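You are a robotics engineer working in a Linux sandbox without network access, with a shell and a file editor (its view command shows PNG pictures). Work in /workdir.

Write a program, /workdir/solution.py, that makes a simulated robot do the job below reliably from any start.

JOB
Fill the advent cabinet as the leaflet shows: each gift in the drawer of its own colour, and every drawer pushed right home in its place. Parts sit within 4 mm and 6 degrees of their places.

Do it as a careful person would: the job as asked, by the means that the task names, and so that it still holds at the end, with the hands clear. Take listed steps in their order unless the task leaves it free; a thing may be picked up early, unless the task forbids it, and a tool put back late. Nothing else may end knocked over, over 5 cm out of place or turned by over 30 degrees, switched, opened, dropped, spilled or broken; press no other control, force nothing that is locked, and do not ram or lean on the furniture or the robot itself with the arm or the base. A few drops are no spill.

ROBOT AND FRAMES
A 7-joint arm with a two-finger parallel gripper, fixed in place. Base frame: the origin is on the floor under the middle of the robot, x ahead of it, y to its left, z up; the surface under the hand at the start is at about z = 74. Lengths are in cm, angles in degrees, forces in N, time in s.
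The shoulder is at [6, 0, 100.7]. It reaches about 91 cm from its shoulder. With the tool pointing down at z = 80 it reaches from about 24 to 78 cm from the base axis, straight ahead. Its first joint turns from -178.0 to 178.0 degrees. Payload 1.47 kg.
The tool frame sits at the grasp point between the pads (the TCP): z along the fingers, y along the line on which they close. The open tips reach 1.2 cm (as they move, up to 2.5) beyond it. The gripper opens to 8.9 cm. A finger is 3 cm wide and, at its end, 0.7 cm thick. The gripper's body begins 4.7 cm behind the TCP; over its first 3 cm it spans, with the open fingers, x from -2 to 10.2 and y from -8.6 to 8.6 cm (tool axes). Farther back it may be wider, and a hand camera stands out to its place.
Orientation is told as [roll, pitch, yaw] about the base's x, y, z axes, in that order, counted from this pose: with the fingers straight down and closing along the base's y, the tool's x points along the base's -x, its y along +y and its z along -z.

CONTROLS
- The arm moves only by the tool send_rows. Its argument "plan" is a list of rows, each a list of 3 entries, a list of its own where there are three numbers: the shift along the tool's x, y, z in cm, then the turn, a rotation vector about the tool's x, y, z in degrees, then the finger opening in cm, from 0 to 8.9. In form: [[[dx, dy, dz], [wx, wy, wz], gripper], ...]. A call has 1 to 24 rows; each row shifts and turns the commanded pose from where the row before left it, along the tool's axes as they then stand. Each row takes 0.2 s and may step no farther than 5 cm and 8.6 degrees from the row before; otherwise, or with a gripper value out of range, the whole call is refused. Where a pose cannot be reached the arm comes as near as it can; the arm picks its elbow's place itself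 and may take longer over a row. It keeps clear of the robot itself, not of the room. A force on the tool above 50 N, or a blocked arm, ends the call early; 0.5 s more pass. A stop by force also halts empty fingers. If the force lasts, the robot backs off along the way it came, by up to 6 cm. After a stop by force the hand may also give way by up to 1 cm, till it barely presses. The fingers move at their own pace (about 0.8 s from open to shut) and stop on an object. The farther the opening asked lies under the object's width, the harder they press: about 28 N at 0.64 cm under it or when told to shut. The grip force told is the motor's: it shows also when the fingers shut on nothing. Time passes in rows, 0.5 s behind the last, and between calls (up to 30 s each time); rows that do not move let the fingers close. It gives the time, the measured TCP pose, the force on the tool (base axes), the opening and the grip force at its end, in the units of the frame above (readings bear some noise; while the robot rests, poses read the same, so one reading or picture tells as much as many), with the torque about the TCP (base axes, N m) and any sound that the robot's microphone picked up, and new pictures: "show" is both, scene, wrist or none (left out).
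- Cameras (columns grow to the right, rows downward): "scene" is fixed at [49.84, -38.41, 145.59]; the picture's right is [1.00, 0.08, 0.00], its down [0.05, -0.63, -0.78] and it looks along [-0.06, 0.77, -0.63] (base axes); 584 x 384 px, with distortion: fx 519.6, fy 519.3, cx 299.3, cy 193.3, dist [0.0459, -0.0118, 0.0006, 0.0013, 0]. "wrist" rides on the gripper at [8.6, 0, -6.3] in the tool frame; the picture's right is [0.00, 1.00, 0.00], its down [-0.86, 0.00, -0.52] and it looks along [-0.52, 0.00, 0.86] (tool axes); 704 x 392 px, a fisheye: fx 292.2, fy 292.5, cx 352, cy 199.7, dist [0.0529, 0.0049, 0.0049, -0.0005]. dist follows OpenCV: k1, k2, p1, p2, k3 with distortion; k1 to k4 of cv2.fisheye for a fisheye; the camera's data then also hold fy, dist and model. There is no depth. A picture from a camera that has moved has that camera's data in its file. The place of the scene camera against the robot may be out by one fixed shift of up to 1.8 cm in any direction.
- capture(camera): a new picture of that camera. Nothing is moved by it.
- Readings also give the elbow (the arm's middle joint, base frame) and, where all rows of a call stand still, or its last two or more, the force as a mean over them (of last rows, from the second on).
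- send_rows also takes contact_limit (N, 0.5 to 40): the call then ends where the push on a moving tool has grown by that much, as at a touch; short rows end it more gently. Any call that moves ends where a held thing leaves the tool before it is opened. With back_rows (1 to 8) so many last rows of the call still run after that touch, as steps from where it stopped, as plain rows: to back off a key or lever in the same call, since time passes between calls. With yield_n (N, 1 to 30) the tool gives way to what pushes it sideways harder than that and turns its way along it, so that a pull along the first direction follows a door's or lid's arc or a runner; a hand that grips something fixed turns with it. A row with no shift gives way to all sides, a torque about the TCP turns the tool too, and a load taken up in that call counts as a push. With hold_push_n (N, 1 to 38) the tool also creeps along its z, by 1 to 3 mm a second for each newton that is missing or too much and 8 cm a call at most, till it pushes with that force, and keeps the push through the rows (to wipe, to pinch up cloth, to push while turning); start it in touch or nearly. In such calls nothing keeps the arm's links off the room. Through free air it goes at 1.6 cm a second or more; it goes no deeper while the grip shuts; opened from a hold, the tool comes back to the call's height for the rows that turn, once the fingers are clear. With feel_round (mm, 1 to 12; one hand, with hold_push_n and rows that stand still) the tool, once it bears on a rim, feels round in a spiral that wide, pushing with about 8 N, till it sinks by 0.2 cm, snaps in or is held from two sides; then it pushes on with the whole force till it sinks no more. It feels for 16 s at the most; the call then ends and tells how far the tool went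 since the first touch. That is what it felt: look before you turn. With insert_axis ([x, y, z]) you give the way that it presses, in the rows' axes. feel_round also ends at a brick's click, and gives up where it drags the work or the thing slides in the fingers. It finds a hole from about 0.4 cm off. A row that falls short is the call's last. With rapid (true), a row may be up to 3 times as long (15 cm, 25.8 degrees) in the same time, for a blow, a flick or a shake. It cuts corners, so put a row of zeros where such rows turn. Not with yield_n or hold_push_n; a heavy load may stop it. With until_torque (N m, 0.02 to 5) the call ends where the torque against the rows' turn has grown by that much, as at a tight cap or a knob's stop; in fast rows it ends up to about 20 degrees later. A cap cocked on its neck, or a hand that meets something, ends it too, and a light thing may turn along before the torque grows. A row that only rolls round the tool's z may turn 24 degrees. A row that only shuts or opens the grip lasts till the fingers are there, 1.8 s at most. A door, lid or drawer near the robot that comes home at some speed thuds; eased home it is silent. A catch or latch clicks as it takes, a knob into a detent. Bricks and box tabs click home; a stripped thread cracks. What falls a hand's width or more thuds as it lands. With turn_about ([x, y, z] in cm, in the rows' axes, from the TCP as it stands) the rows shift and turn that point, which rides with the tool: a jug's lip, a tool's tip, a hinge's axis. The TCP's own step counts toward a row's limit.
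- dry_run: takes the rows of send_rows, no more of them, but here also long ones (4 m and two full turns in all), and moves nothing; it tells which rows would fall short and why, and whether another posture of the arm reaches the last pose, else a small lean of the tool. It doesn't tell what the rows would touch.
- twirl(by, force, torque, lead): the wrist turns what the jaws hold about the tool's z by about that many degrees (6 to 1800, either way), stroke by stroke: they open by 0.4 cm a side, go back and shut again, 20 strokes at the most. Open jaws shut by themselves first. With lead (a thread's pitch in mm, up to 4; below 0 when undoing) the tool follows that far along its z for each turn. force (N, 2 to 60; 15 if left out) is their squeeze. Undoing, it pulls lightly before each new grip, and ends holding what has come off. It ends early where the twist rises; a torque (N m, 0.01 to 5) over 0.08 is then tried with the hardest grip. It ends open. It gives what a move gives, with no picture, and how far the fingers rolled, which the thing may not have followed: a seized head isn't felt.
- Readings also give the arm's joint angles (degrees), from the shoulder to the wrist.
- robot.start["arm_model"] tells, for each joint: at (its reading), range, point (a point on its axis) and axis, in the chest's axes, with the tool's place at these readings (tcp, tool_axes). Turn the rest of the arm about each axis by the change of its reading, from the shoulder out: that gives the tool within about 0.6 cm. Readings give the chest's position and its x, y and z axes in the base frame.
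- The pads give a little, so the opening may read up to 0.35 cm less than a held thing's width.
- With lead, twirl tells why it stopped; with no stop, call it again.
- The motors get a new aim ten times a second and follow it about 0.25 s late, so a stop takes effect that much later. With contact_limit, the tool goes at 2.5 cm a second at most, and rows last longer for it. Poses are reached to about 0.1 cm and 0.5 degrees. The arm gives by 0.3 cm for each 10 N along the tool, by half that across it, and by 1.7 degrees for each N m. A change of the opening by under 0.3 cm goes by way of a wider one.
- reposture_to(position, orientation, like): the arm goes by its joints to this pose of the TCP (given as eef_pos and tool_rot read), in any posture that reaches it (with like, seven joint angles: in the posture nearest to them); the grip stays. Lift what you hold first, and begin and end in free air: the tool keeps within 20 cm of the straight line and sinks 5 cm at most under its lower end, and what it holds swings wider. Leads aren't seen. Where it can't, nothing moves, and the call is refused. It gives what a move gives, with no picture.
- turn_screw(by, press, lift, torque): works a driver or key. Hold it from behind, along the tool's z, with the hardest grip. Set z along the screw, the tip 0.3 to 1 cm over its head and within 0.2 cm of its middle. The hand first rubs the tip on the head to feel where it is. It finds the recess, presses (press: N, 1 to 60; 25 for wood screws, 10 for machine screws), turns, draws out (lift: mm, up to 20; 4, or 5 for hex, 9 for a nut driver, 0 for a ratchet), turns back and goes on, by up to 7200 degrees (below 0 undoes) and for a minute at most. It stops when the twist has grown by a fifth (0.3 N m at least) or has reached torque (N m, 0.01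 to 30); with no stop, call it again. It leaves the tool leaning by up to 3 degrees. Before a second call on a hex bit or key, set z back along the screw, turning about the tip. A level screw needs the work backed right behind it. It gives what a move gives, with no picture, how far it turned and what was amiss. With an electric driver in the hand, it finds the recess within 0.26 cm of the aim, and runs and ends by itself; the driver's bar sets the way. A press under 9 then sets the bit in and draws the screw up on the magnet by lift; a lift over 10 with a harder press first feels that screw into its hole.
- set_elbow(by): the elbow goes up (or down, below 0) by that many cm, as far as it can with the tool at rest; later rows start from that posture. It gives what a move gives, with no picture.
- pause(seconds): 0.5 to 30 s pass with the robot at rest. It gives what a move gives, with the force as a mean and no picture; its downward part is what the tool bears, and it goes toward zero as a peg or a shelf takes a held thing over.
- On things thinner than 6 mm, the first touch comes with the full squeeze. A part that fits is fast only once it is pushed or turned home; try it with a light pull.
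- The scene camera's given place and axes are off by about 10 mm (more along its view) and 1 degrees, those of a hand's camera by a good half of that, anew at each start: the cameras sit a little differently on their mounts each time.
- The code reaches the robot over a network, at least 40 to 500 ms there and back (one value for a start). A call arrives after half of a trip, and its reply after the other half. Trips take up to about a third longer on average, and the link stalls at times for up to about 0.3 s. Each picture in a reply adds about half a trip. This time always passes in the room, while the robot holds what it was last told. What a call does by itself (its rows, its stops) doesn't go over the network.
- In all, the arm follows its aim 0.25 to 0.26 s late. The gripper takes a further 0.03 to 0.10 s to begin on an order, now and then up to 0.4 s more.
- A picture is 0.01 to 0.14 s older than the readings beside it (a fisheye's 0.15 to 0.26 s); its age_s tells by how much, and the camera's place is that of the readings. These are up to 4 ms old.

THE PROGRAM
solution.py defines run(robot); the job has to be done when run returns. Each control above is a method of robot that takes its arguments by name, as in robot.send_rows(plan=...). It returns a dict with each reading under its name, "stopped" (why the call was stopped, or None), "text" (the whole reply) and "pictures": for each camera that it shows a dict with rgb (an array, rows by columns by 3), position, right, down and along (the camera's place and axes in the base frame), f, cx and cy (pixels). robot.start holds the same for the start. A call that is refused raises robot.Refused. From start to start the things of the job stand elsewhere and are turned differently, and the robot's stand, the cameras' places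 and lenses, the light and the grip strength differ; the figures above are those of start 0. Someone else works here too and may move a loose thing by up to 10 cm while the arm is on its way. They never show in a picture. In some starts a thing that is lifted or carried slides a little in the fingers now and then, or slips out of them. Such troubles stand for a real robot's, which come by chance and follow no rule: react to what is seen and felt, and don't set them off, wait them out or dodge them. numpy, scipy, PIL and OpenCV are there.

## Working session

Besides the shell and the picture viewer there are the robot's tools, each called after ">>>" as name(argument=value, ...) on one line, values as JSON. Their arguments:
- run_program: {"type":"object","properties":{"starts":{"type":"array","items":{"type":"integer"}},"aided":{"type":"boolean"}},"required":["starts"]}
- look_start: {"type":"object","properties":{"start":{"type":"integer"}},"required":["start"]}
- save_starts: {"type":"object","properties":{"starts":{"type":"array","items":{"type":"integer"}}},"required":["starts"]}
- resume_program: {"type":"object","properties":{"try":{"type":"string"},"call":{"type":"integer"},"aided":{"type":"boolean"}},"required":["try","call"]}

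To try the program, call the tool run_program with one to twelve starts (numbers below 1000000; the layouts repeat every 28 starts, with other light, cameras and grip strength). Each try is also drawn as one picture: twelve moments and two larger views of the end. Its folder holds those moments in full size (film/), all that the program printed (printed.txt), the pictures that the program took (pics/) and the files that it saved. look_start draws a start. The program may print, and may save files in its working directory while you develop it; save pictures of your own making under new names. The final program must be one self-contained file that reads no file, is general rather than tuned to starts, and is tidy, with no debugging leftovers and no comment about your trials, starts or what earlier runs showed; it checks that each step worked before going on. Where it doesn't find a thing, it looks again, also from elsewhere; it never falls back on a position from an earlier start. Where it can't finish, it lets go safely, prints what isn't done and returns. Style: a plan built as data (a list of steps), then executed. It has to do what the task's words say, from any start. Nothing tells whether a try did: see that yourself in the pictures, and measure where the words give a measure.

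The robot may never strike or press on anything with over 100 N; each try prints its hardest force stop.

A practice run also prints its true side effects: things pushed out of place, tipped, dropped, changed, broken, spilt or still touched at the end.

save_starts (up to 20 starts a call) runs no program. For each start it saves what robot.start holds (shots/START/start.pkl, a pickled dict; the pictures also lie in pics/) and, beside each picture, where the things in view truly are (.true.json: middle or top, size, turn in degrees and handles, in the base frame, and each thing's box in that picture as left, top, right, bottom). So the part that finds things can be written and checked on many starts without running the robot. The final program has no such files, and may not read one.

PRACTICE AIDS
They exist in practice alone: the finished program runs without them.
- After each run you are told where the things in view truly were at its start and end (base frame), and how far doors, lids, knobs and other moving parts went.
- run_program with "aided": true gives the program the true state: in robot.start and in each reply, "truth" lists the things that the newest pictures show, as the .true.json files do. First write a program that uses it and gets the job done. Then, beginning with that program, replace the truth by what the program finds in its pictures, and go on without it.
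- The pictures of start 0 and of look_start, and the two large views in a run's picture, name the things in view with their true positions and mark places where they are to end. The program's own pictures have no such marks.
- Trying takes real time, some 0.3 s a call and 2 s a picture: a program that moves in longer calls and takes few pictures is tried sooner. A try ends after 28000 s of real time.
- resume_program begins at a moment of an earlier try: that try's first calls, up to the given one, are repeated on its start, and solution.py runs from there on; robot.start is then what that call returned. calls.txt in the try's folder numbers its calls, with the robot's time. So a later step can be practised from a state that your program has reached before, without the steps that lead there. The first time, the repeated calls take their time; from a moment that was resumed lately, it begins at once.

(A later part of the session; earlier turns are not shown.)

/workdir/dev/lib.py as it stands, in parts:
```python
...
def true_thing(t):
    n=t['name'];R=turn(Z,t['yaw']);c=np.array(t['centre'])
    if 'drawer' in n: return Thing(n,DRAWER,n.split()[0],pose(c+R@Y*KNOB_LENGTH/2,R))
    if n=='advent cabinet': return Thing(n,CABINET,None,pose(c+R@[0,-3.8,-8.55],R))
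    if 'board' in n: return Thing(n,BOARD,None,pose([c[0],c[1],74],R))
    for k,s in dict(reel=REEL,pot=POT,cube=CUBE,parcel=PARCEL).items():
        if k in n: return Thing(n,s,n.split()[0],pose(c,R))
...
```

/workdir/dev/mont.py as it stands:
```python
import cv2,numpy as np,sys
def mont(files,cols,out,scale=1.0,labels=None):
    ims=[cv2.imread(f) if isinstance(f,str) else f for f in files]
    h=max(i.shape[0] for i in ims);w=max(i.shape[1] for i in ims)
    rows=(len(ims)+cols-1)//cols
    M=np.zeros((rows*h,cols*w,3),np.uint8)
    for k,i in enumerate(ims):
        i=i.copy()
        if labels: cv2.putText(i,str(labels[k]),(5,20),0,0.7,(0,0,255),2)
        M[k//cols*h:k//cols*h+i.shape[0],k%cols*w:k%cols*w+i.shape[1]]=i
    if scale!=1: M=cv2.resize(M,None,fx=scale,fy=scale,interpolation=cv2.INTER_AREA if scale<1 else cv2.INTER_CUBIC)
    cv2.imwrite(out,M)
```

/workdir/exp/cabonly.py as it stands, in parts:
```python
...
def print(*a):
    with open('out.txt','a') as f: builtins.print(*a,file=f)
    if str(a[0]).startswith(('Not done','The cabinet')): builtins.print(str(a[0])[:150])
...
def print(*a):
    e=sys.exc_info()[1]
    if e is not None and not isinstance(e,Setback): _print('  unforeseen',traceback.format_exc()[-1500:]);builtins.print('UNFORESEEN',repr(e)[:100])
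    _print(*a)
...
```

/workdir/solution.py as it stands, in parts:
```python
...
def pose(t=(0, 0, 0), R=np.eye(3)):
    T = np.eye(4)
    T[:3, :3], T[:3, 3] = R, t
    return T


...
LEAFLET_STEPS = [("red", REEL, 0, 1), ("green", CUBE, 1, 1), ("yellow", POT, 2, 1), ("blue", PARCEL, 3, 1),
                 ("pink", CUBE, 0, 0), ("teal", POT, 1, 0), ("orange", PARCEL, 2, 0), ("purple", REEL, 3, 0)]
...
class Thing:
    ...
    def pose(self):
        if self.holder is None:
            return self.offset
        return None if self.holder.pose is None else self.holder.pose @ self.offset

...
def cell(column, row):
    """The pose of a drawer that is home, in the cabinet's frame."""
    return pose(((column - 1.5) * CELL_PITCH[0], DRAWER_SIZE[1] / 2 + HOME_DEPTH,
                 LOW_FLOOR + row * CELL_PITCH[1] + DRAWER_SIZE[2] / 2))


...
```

View /tmp/v1.png

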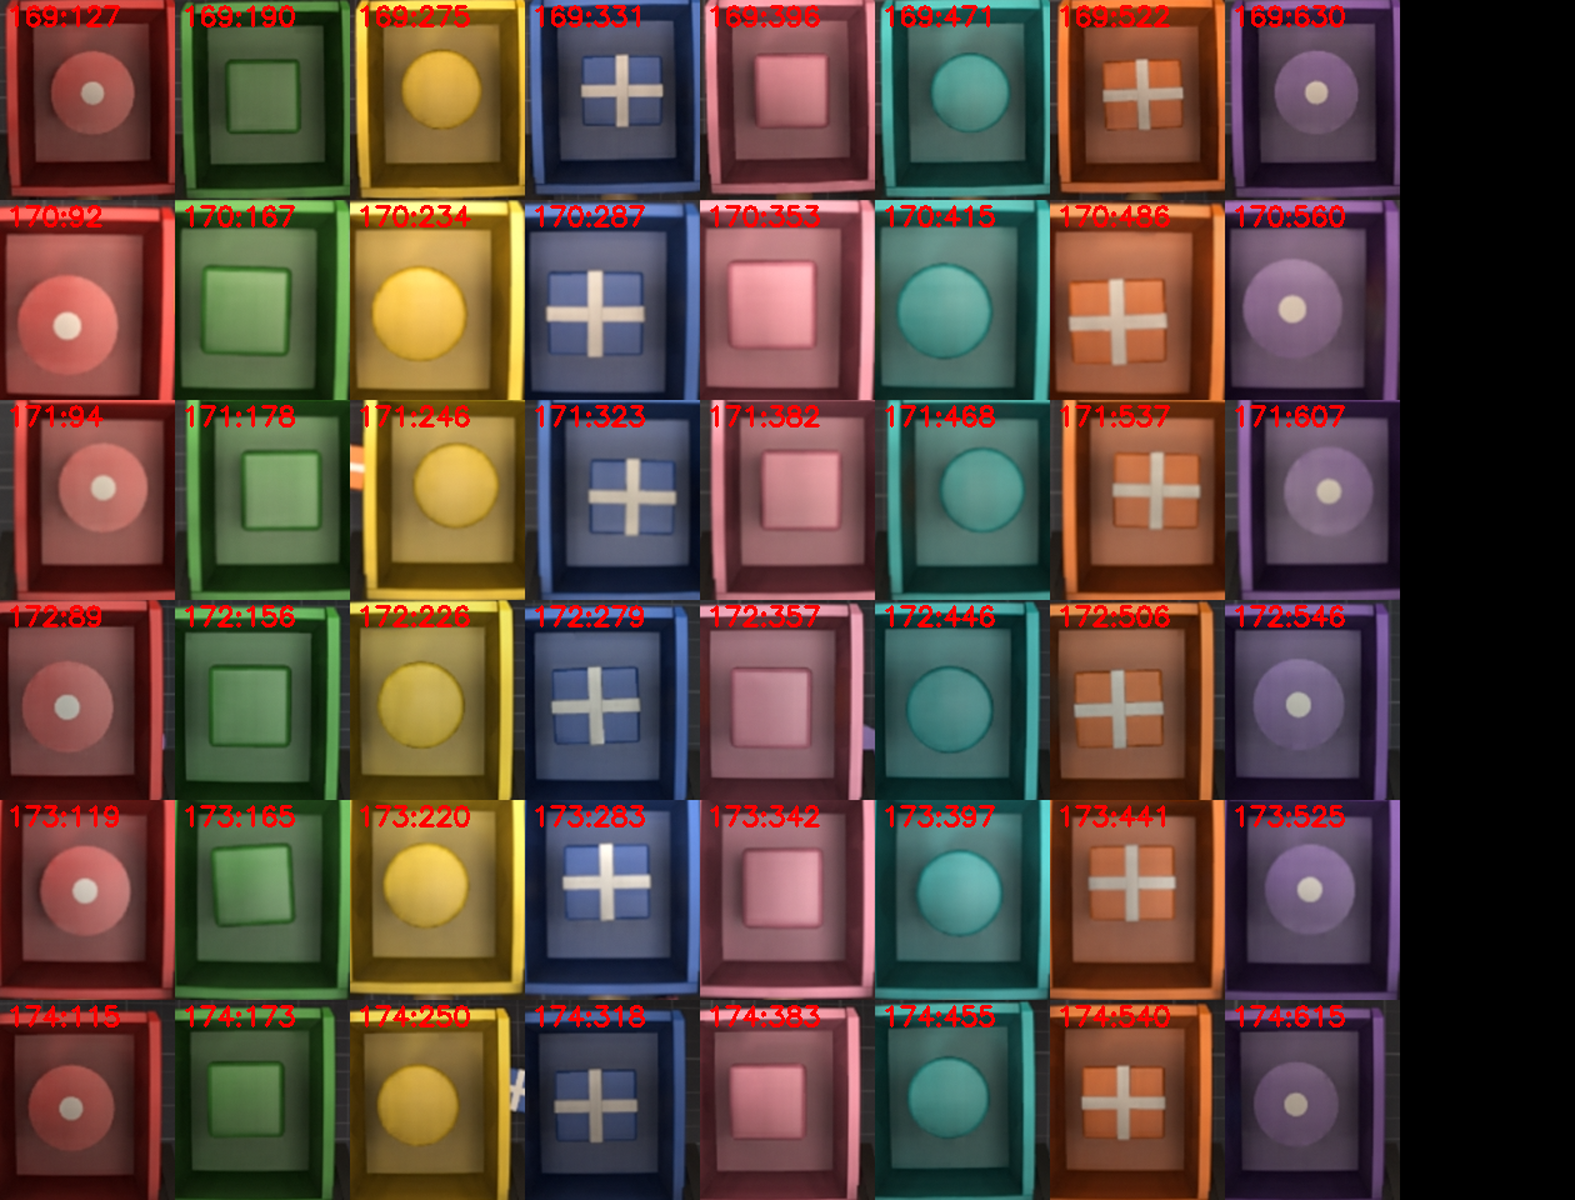

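View /tmp/v2.png

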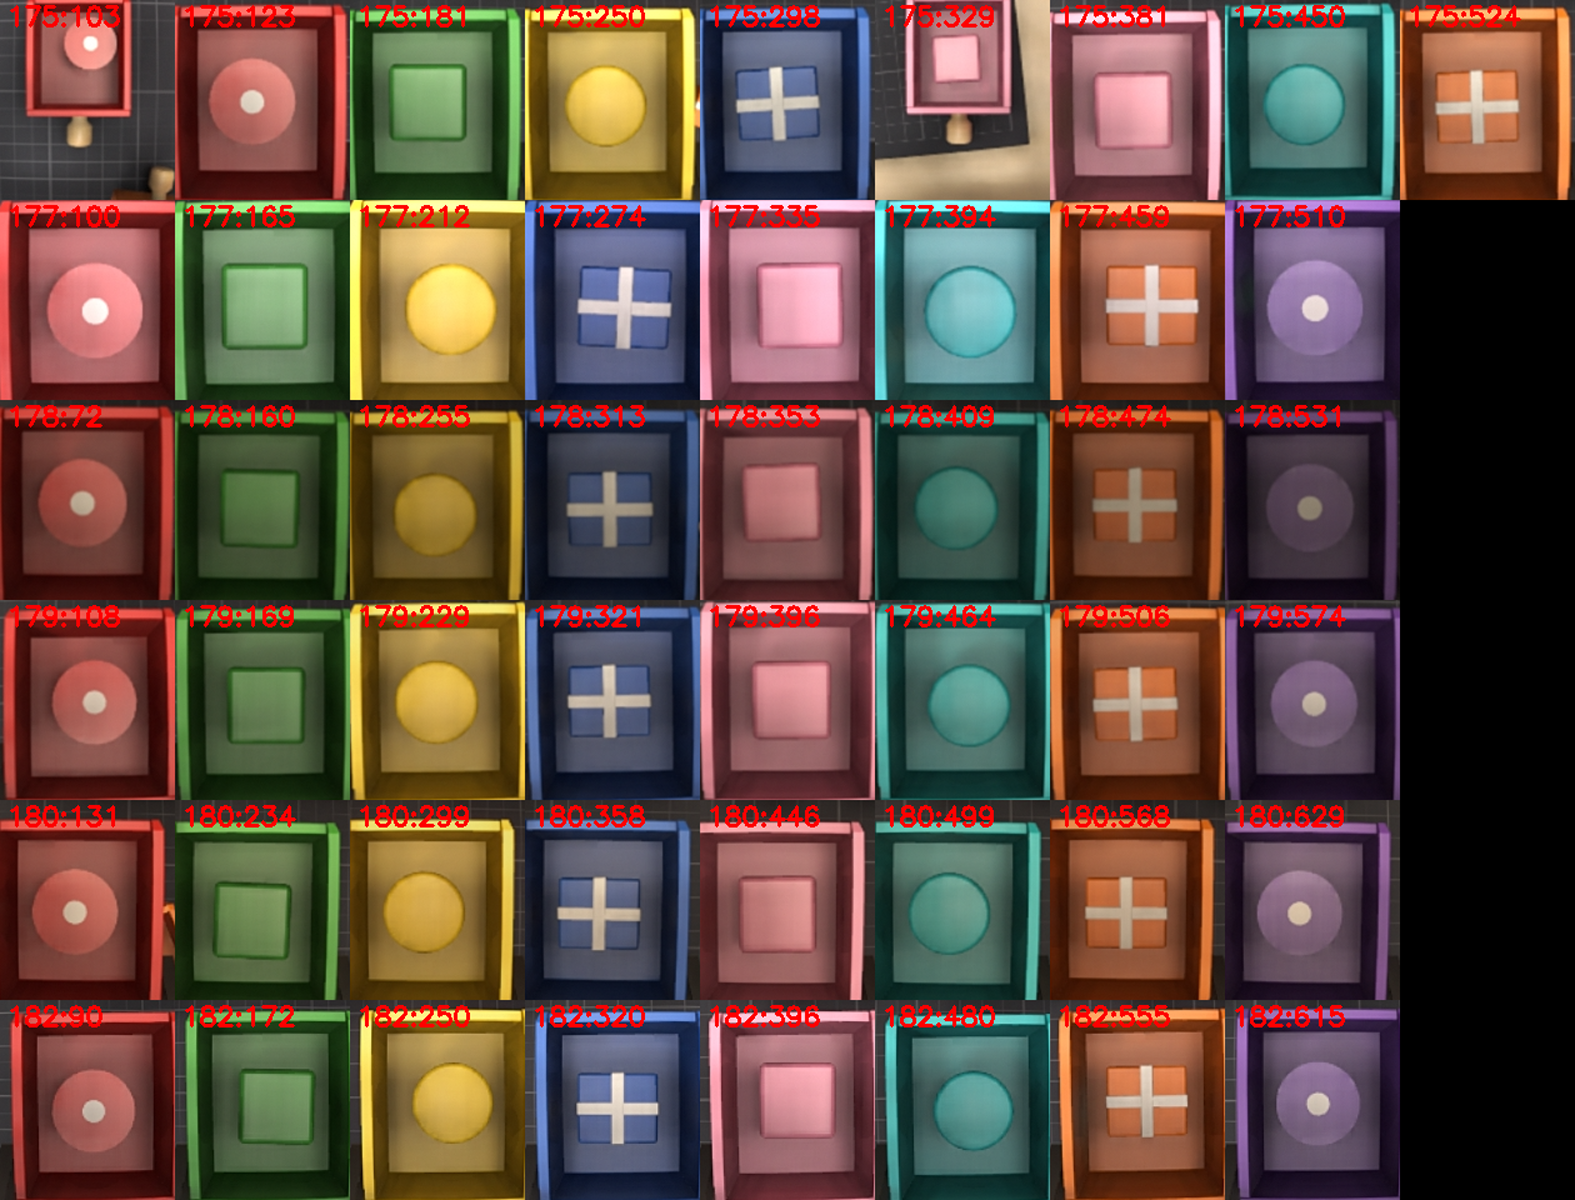

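View /workdir/runs/048_start171/film.png

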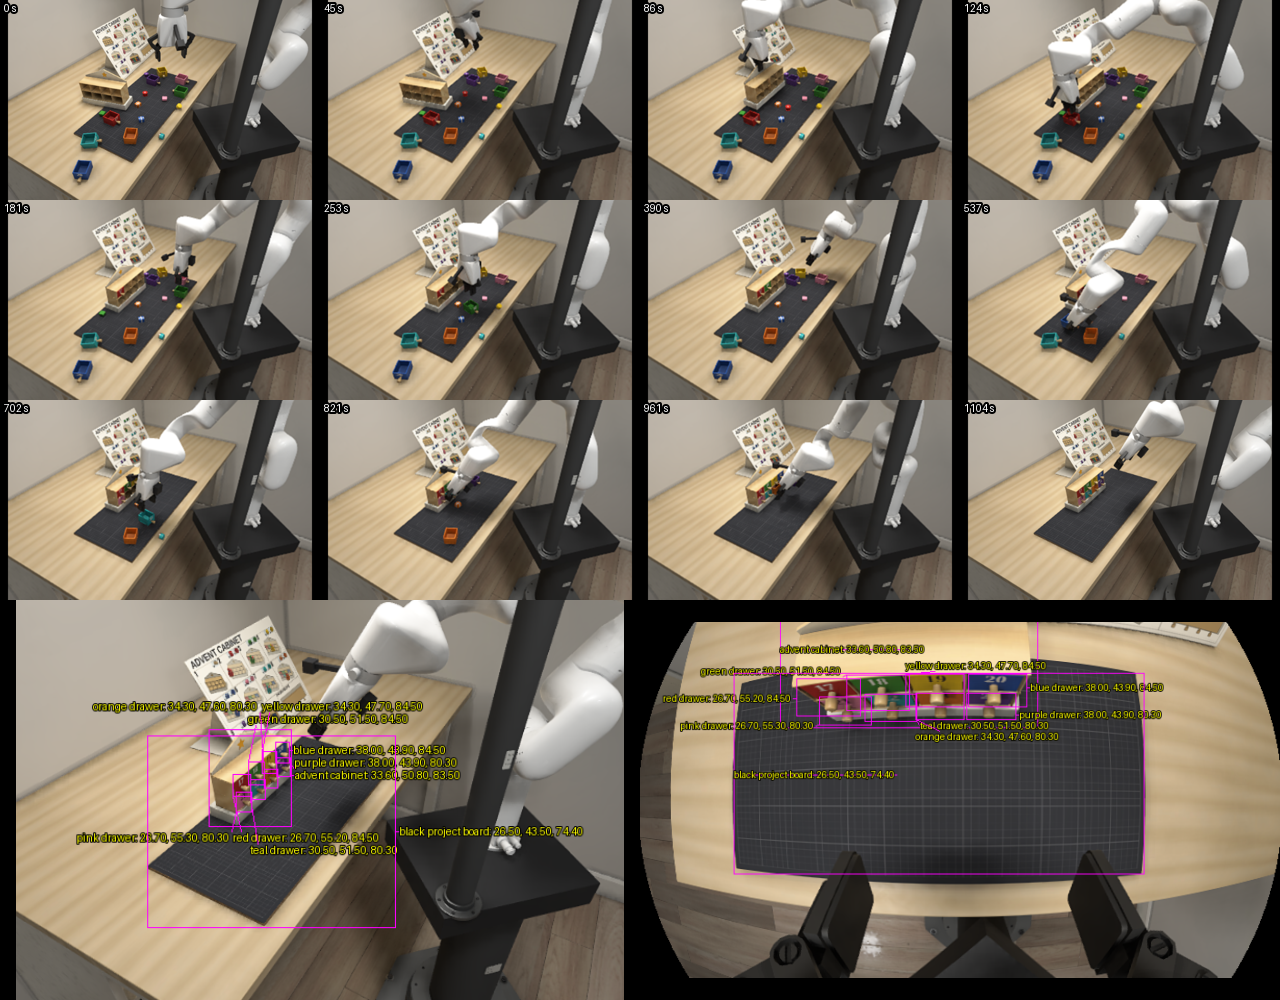

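View /workdir/runs/048_start175/pics/598_wrist.png

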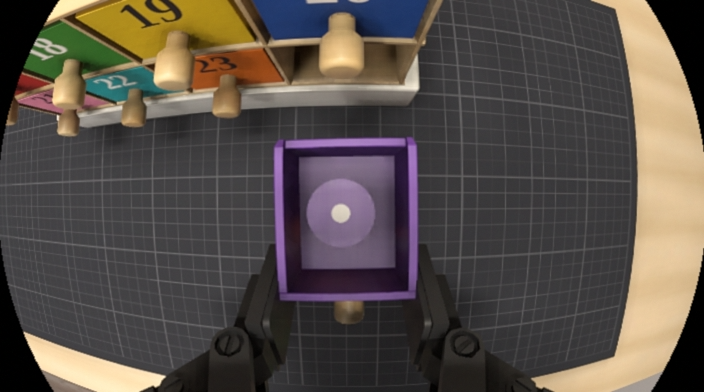

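```bash
cd /workdir && cmp solution.py bak/solution_048.py && python dev/unused.py && python - <<'E'
import numpy as np
# true end x,y as reported by run 048: cabinet (x,y,yaw), then the eight drawers in leaflet order
E={169:(60.1,19.8,-90,58.3,27.9,58.3,22.5,58.3,17.1,58.3,11.8,58.3,27.8,58.3,22.5,58.3,17.0,58.3,11.7),
170:(39.1,49.2,-45,32.2,53.7,36.0,49.8,39.7,46.0,43.6,42.2,32.2,53.7,36.0,49.8,39.8,46.0,43.5,42.2),
171:(33.6,50.8,-45,26.7,55.2,30.5,51.5,34.3,47.7,38.0,43.9,26.7,55.3,30.5,51.5,34.3,47.6,38.0,43.9),
172:(33.7,54.2,0,25.7,52.5,31.1,52.5,36.5,52.4,41.8,52.4,25.7,52.5,31.1,52.5,36.4,52.4,41.8,52.4),
173:(39.9,55.5,-45,32.9,59.9,36.8,56.1,40.5,52.3,44.3,48.6,33.0,59.9,36.8,56.1,40.6,52.3,44.4,48.5),
174:(39.2,42.0,-44,32.2,46.3,36.0,42.6,39.9,38.8,43.6,35.2,32.2,46.4,36.1,42.6,39.8,38.9,43.7,35.1),
175:(35.7,45.6,-45,28.8,50.0,32.6,46.2,36.3,42.5,40.2,38.7,28.7,50.0,32.5,46.2,36.4,42.4,40.1,38.7),
177:(54.8,29.3,-45,47.9,33.7,51.7,29.9,55.4,26.2,59.2,22.4,47.8,33.8,51.7,29.9,55.5,26.1,59.2,22.4),
178:(54.8,36.4,-45,47.9,40.8,51.6,37.1,55.5,33.2,59.2,29.5,47.8,40.9,51.7,37.0,55.4,33.3,59.2,29.5),
179:(41.0,58.0,-45,34.1,62.4,37.9,58.7,41.7,54.9,45.5,51.1,34.1,62.4,38.0,58.6,41.7,54.9,45.5,51.1),
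180:(60.5,20.7,-45,53.6,25.1,57.3,21.4,61.2,17.5,64.9,13.8,53.6,25.1,57.4,21.3,61.2,17.6,64.9,13.8),
182:(37.1,54.1,-45,30.2,58.5,34.0,54.7,37.8,51.0,41.5,47.2,30.2,58.5,34.0,54.7,37.8,50.9,41.6,47.2)}
import sys;sys.path.insert(0,'dev')
from lib import *
worst=0
for s,e in E.items():
    cab=true_thing(dict(name='advent cabinet',yaw=e[2],centre=(*e[:2],83.5)))
    for (c,_,col,row),p in zip(LEAFLET_STEPS,np.reshape(e[3:],(8,2))):
        d=true_thing(dict(name=c+' drawer',yaw=e[2],centre=(*p,0)))
        worst=max(worst,np.linalg.norm((d.place-(cab.pose@cell(col,row))[:3,3])[:2]))
print('largest drawer offset from its home: %.2f cm'%worst)
E
```

```text
def run
2432
largest drawer offset from its home: 0.15 cm
```

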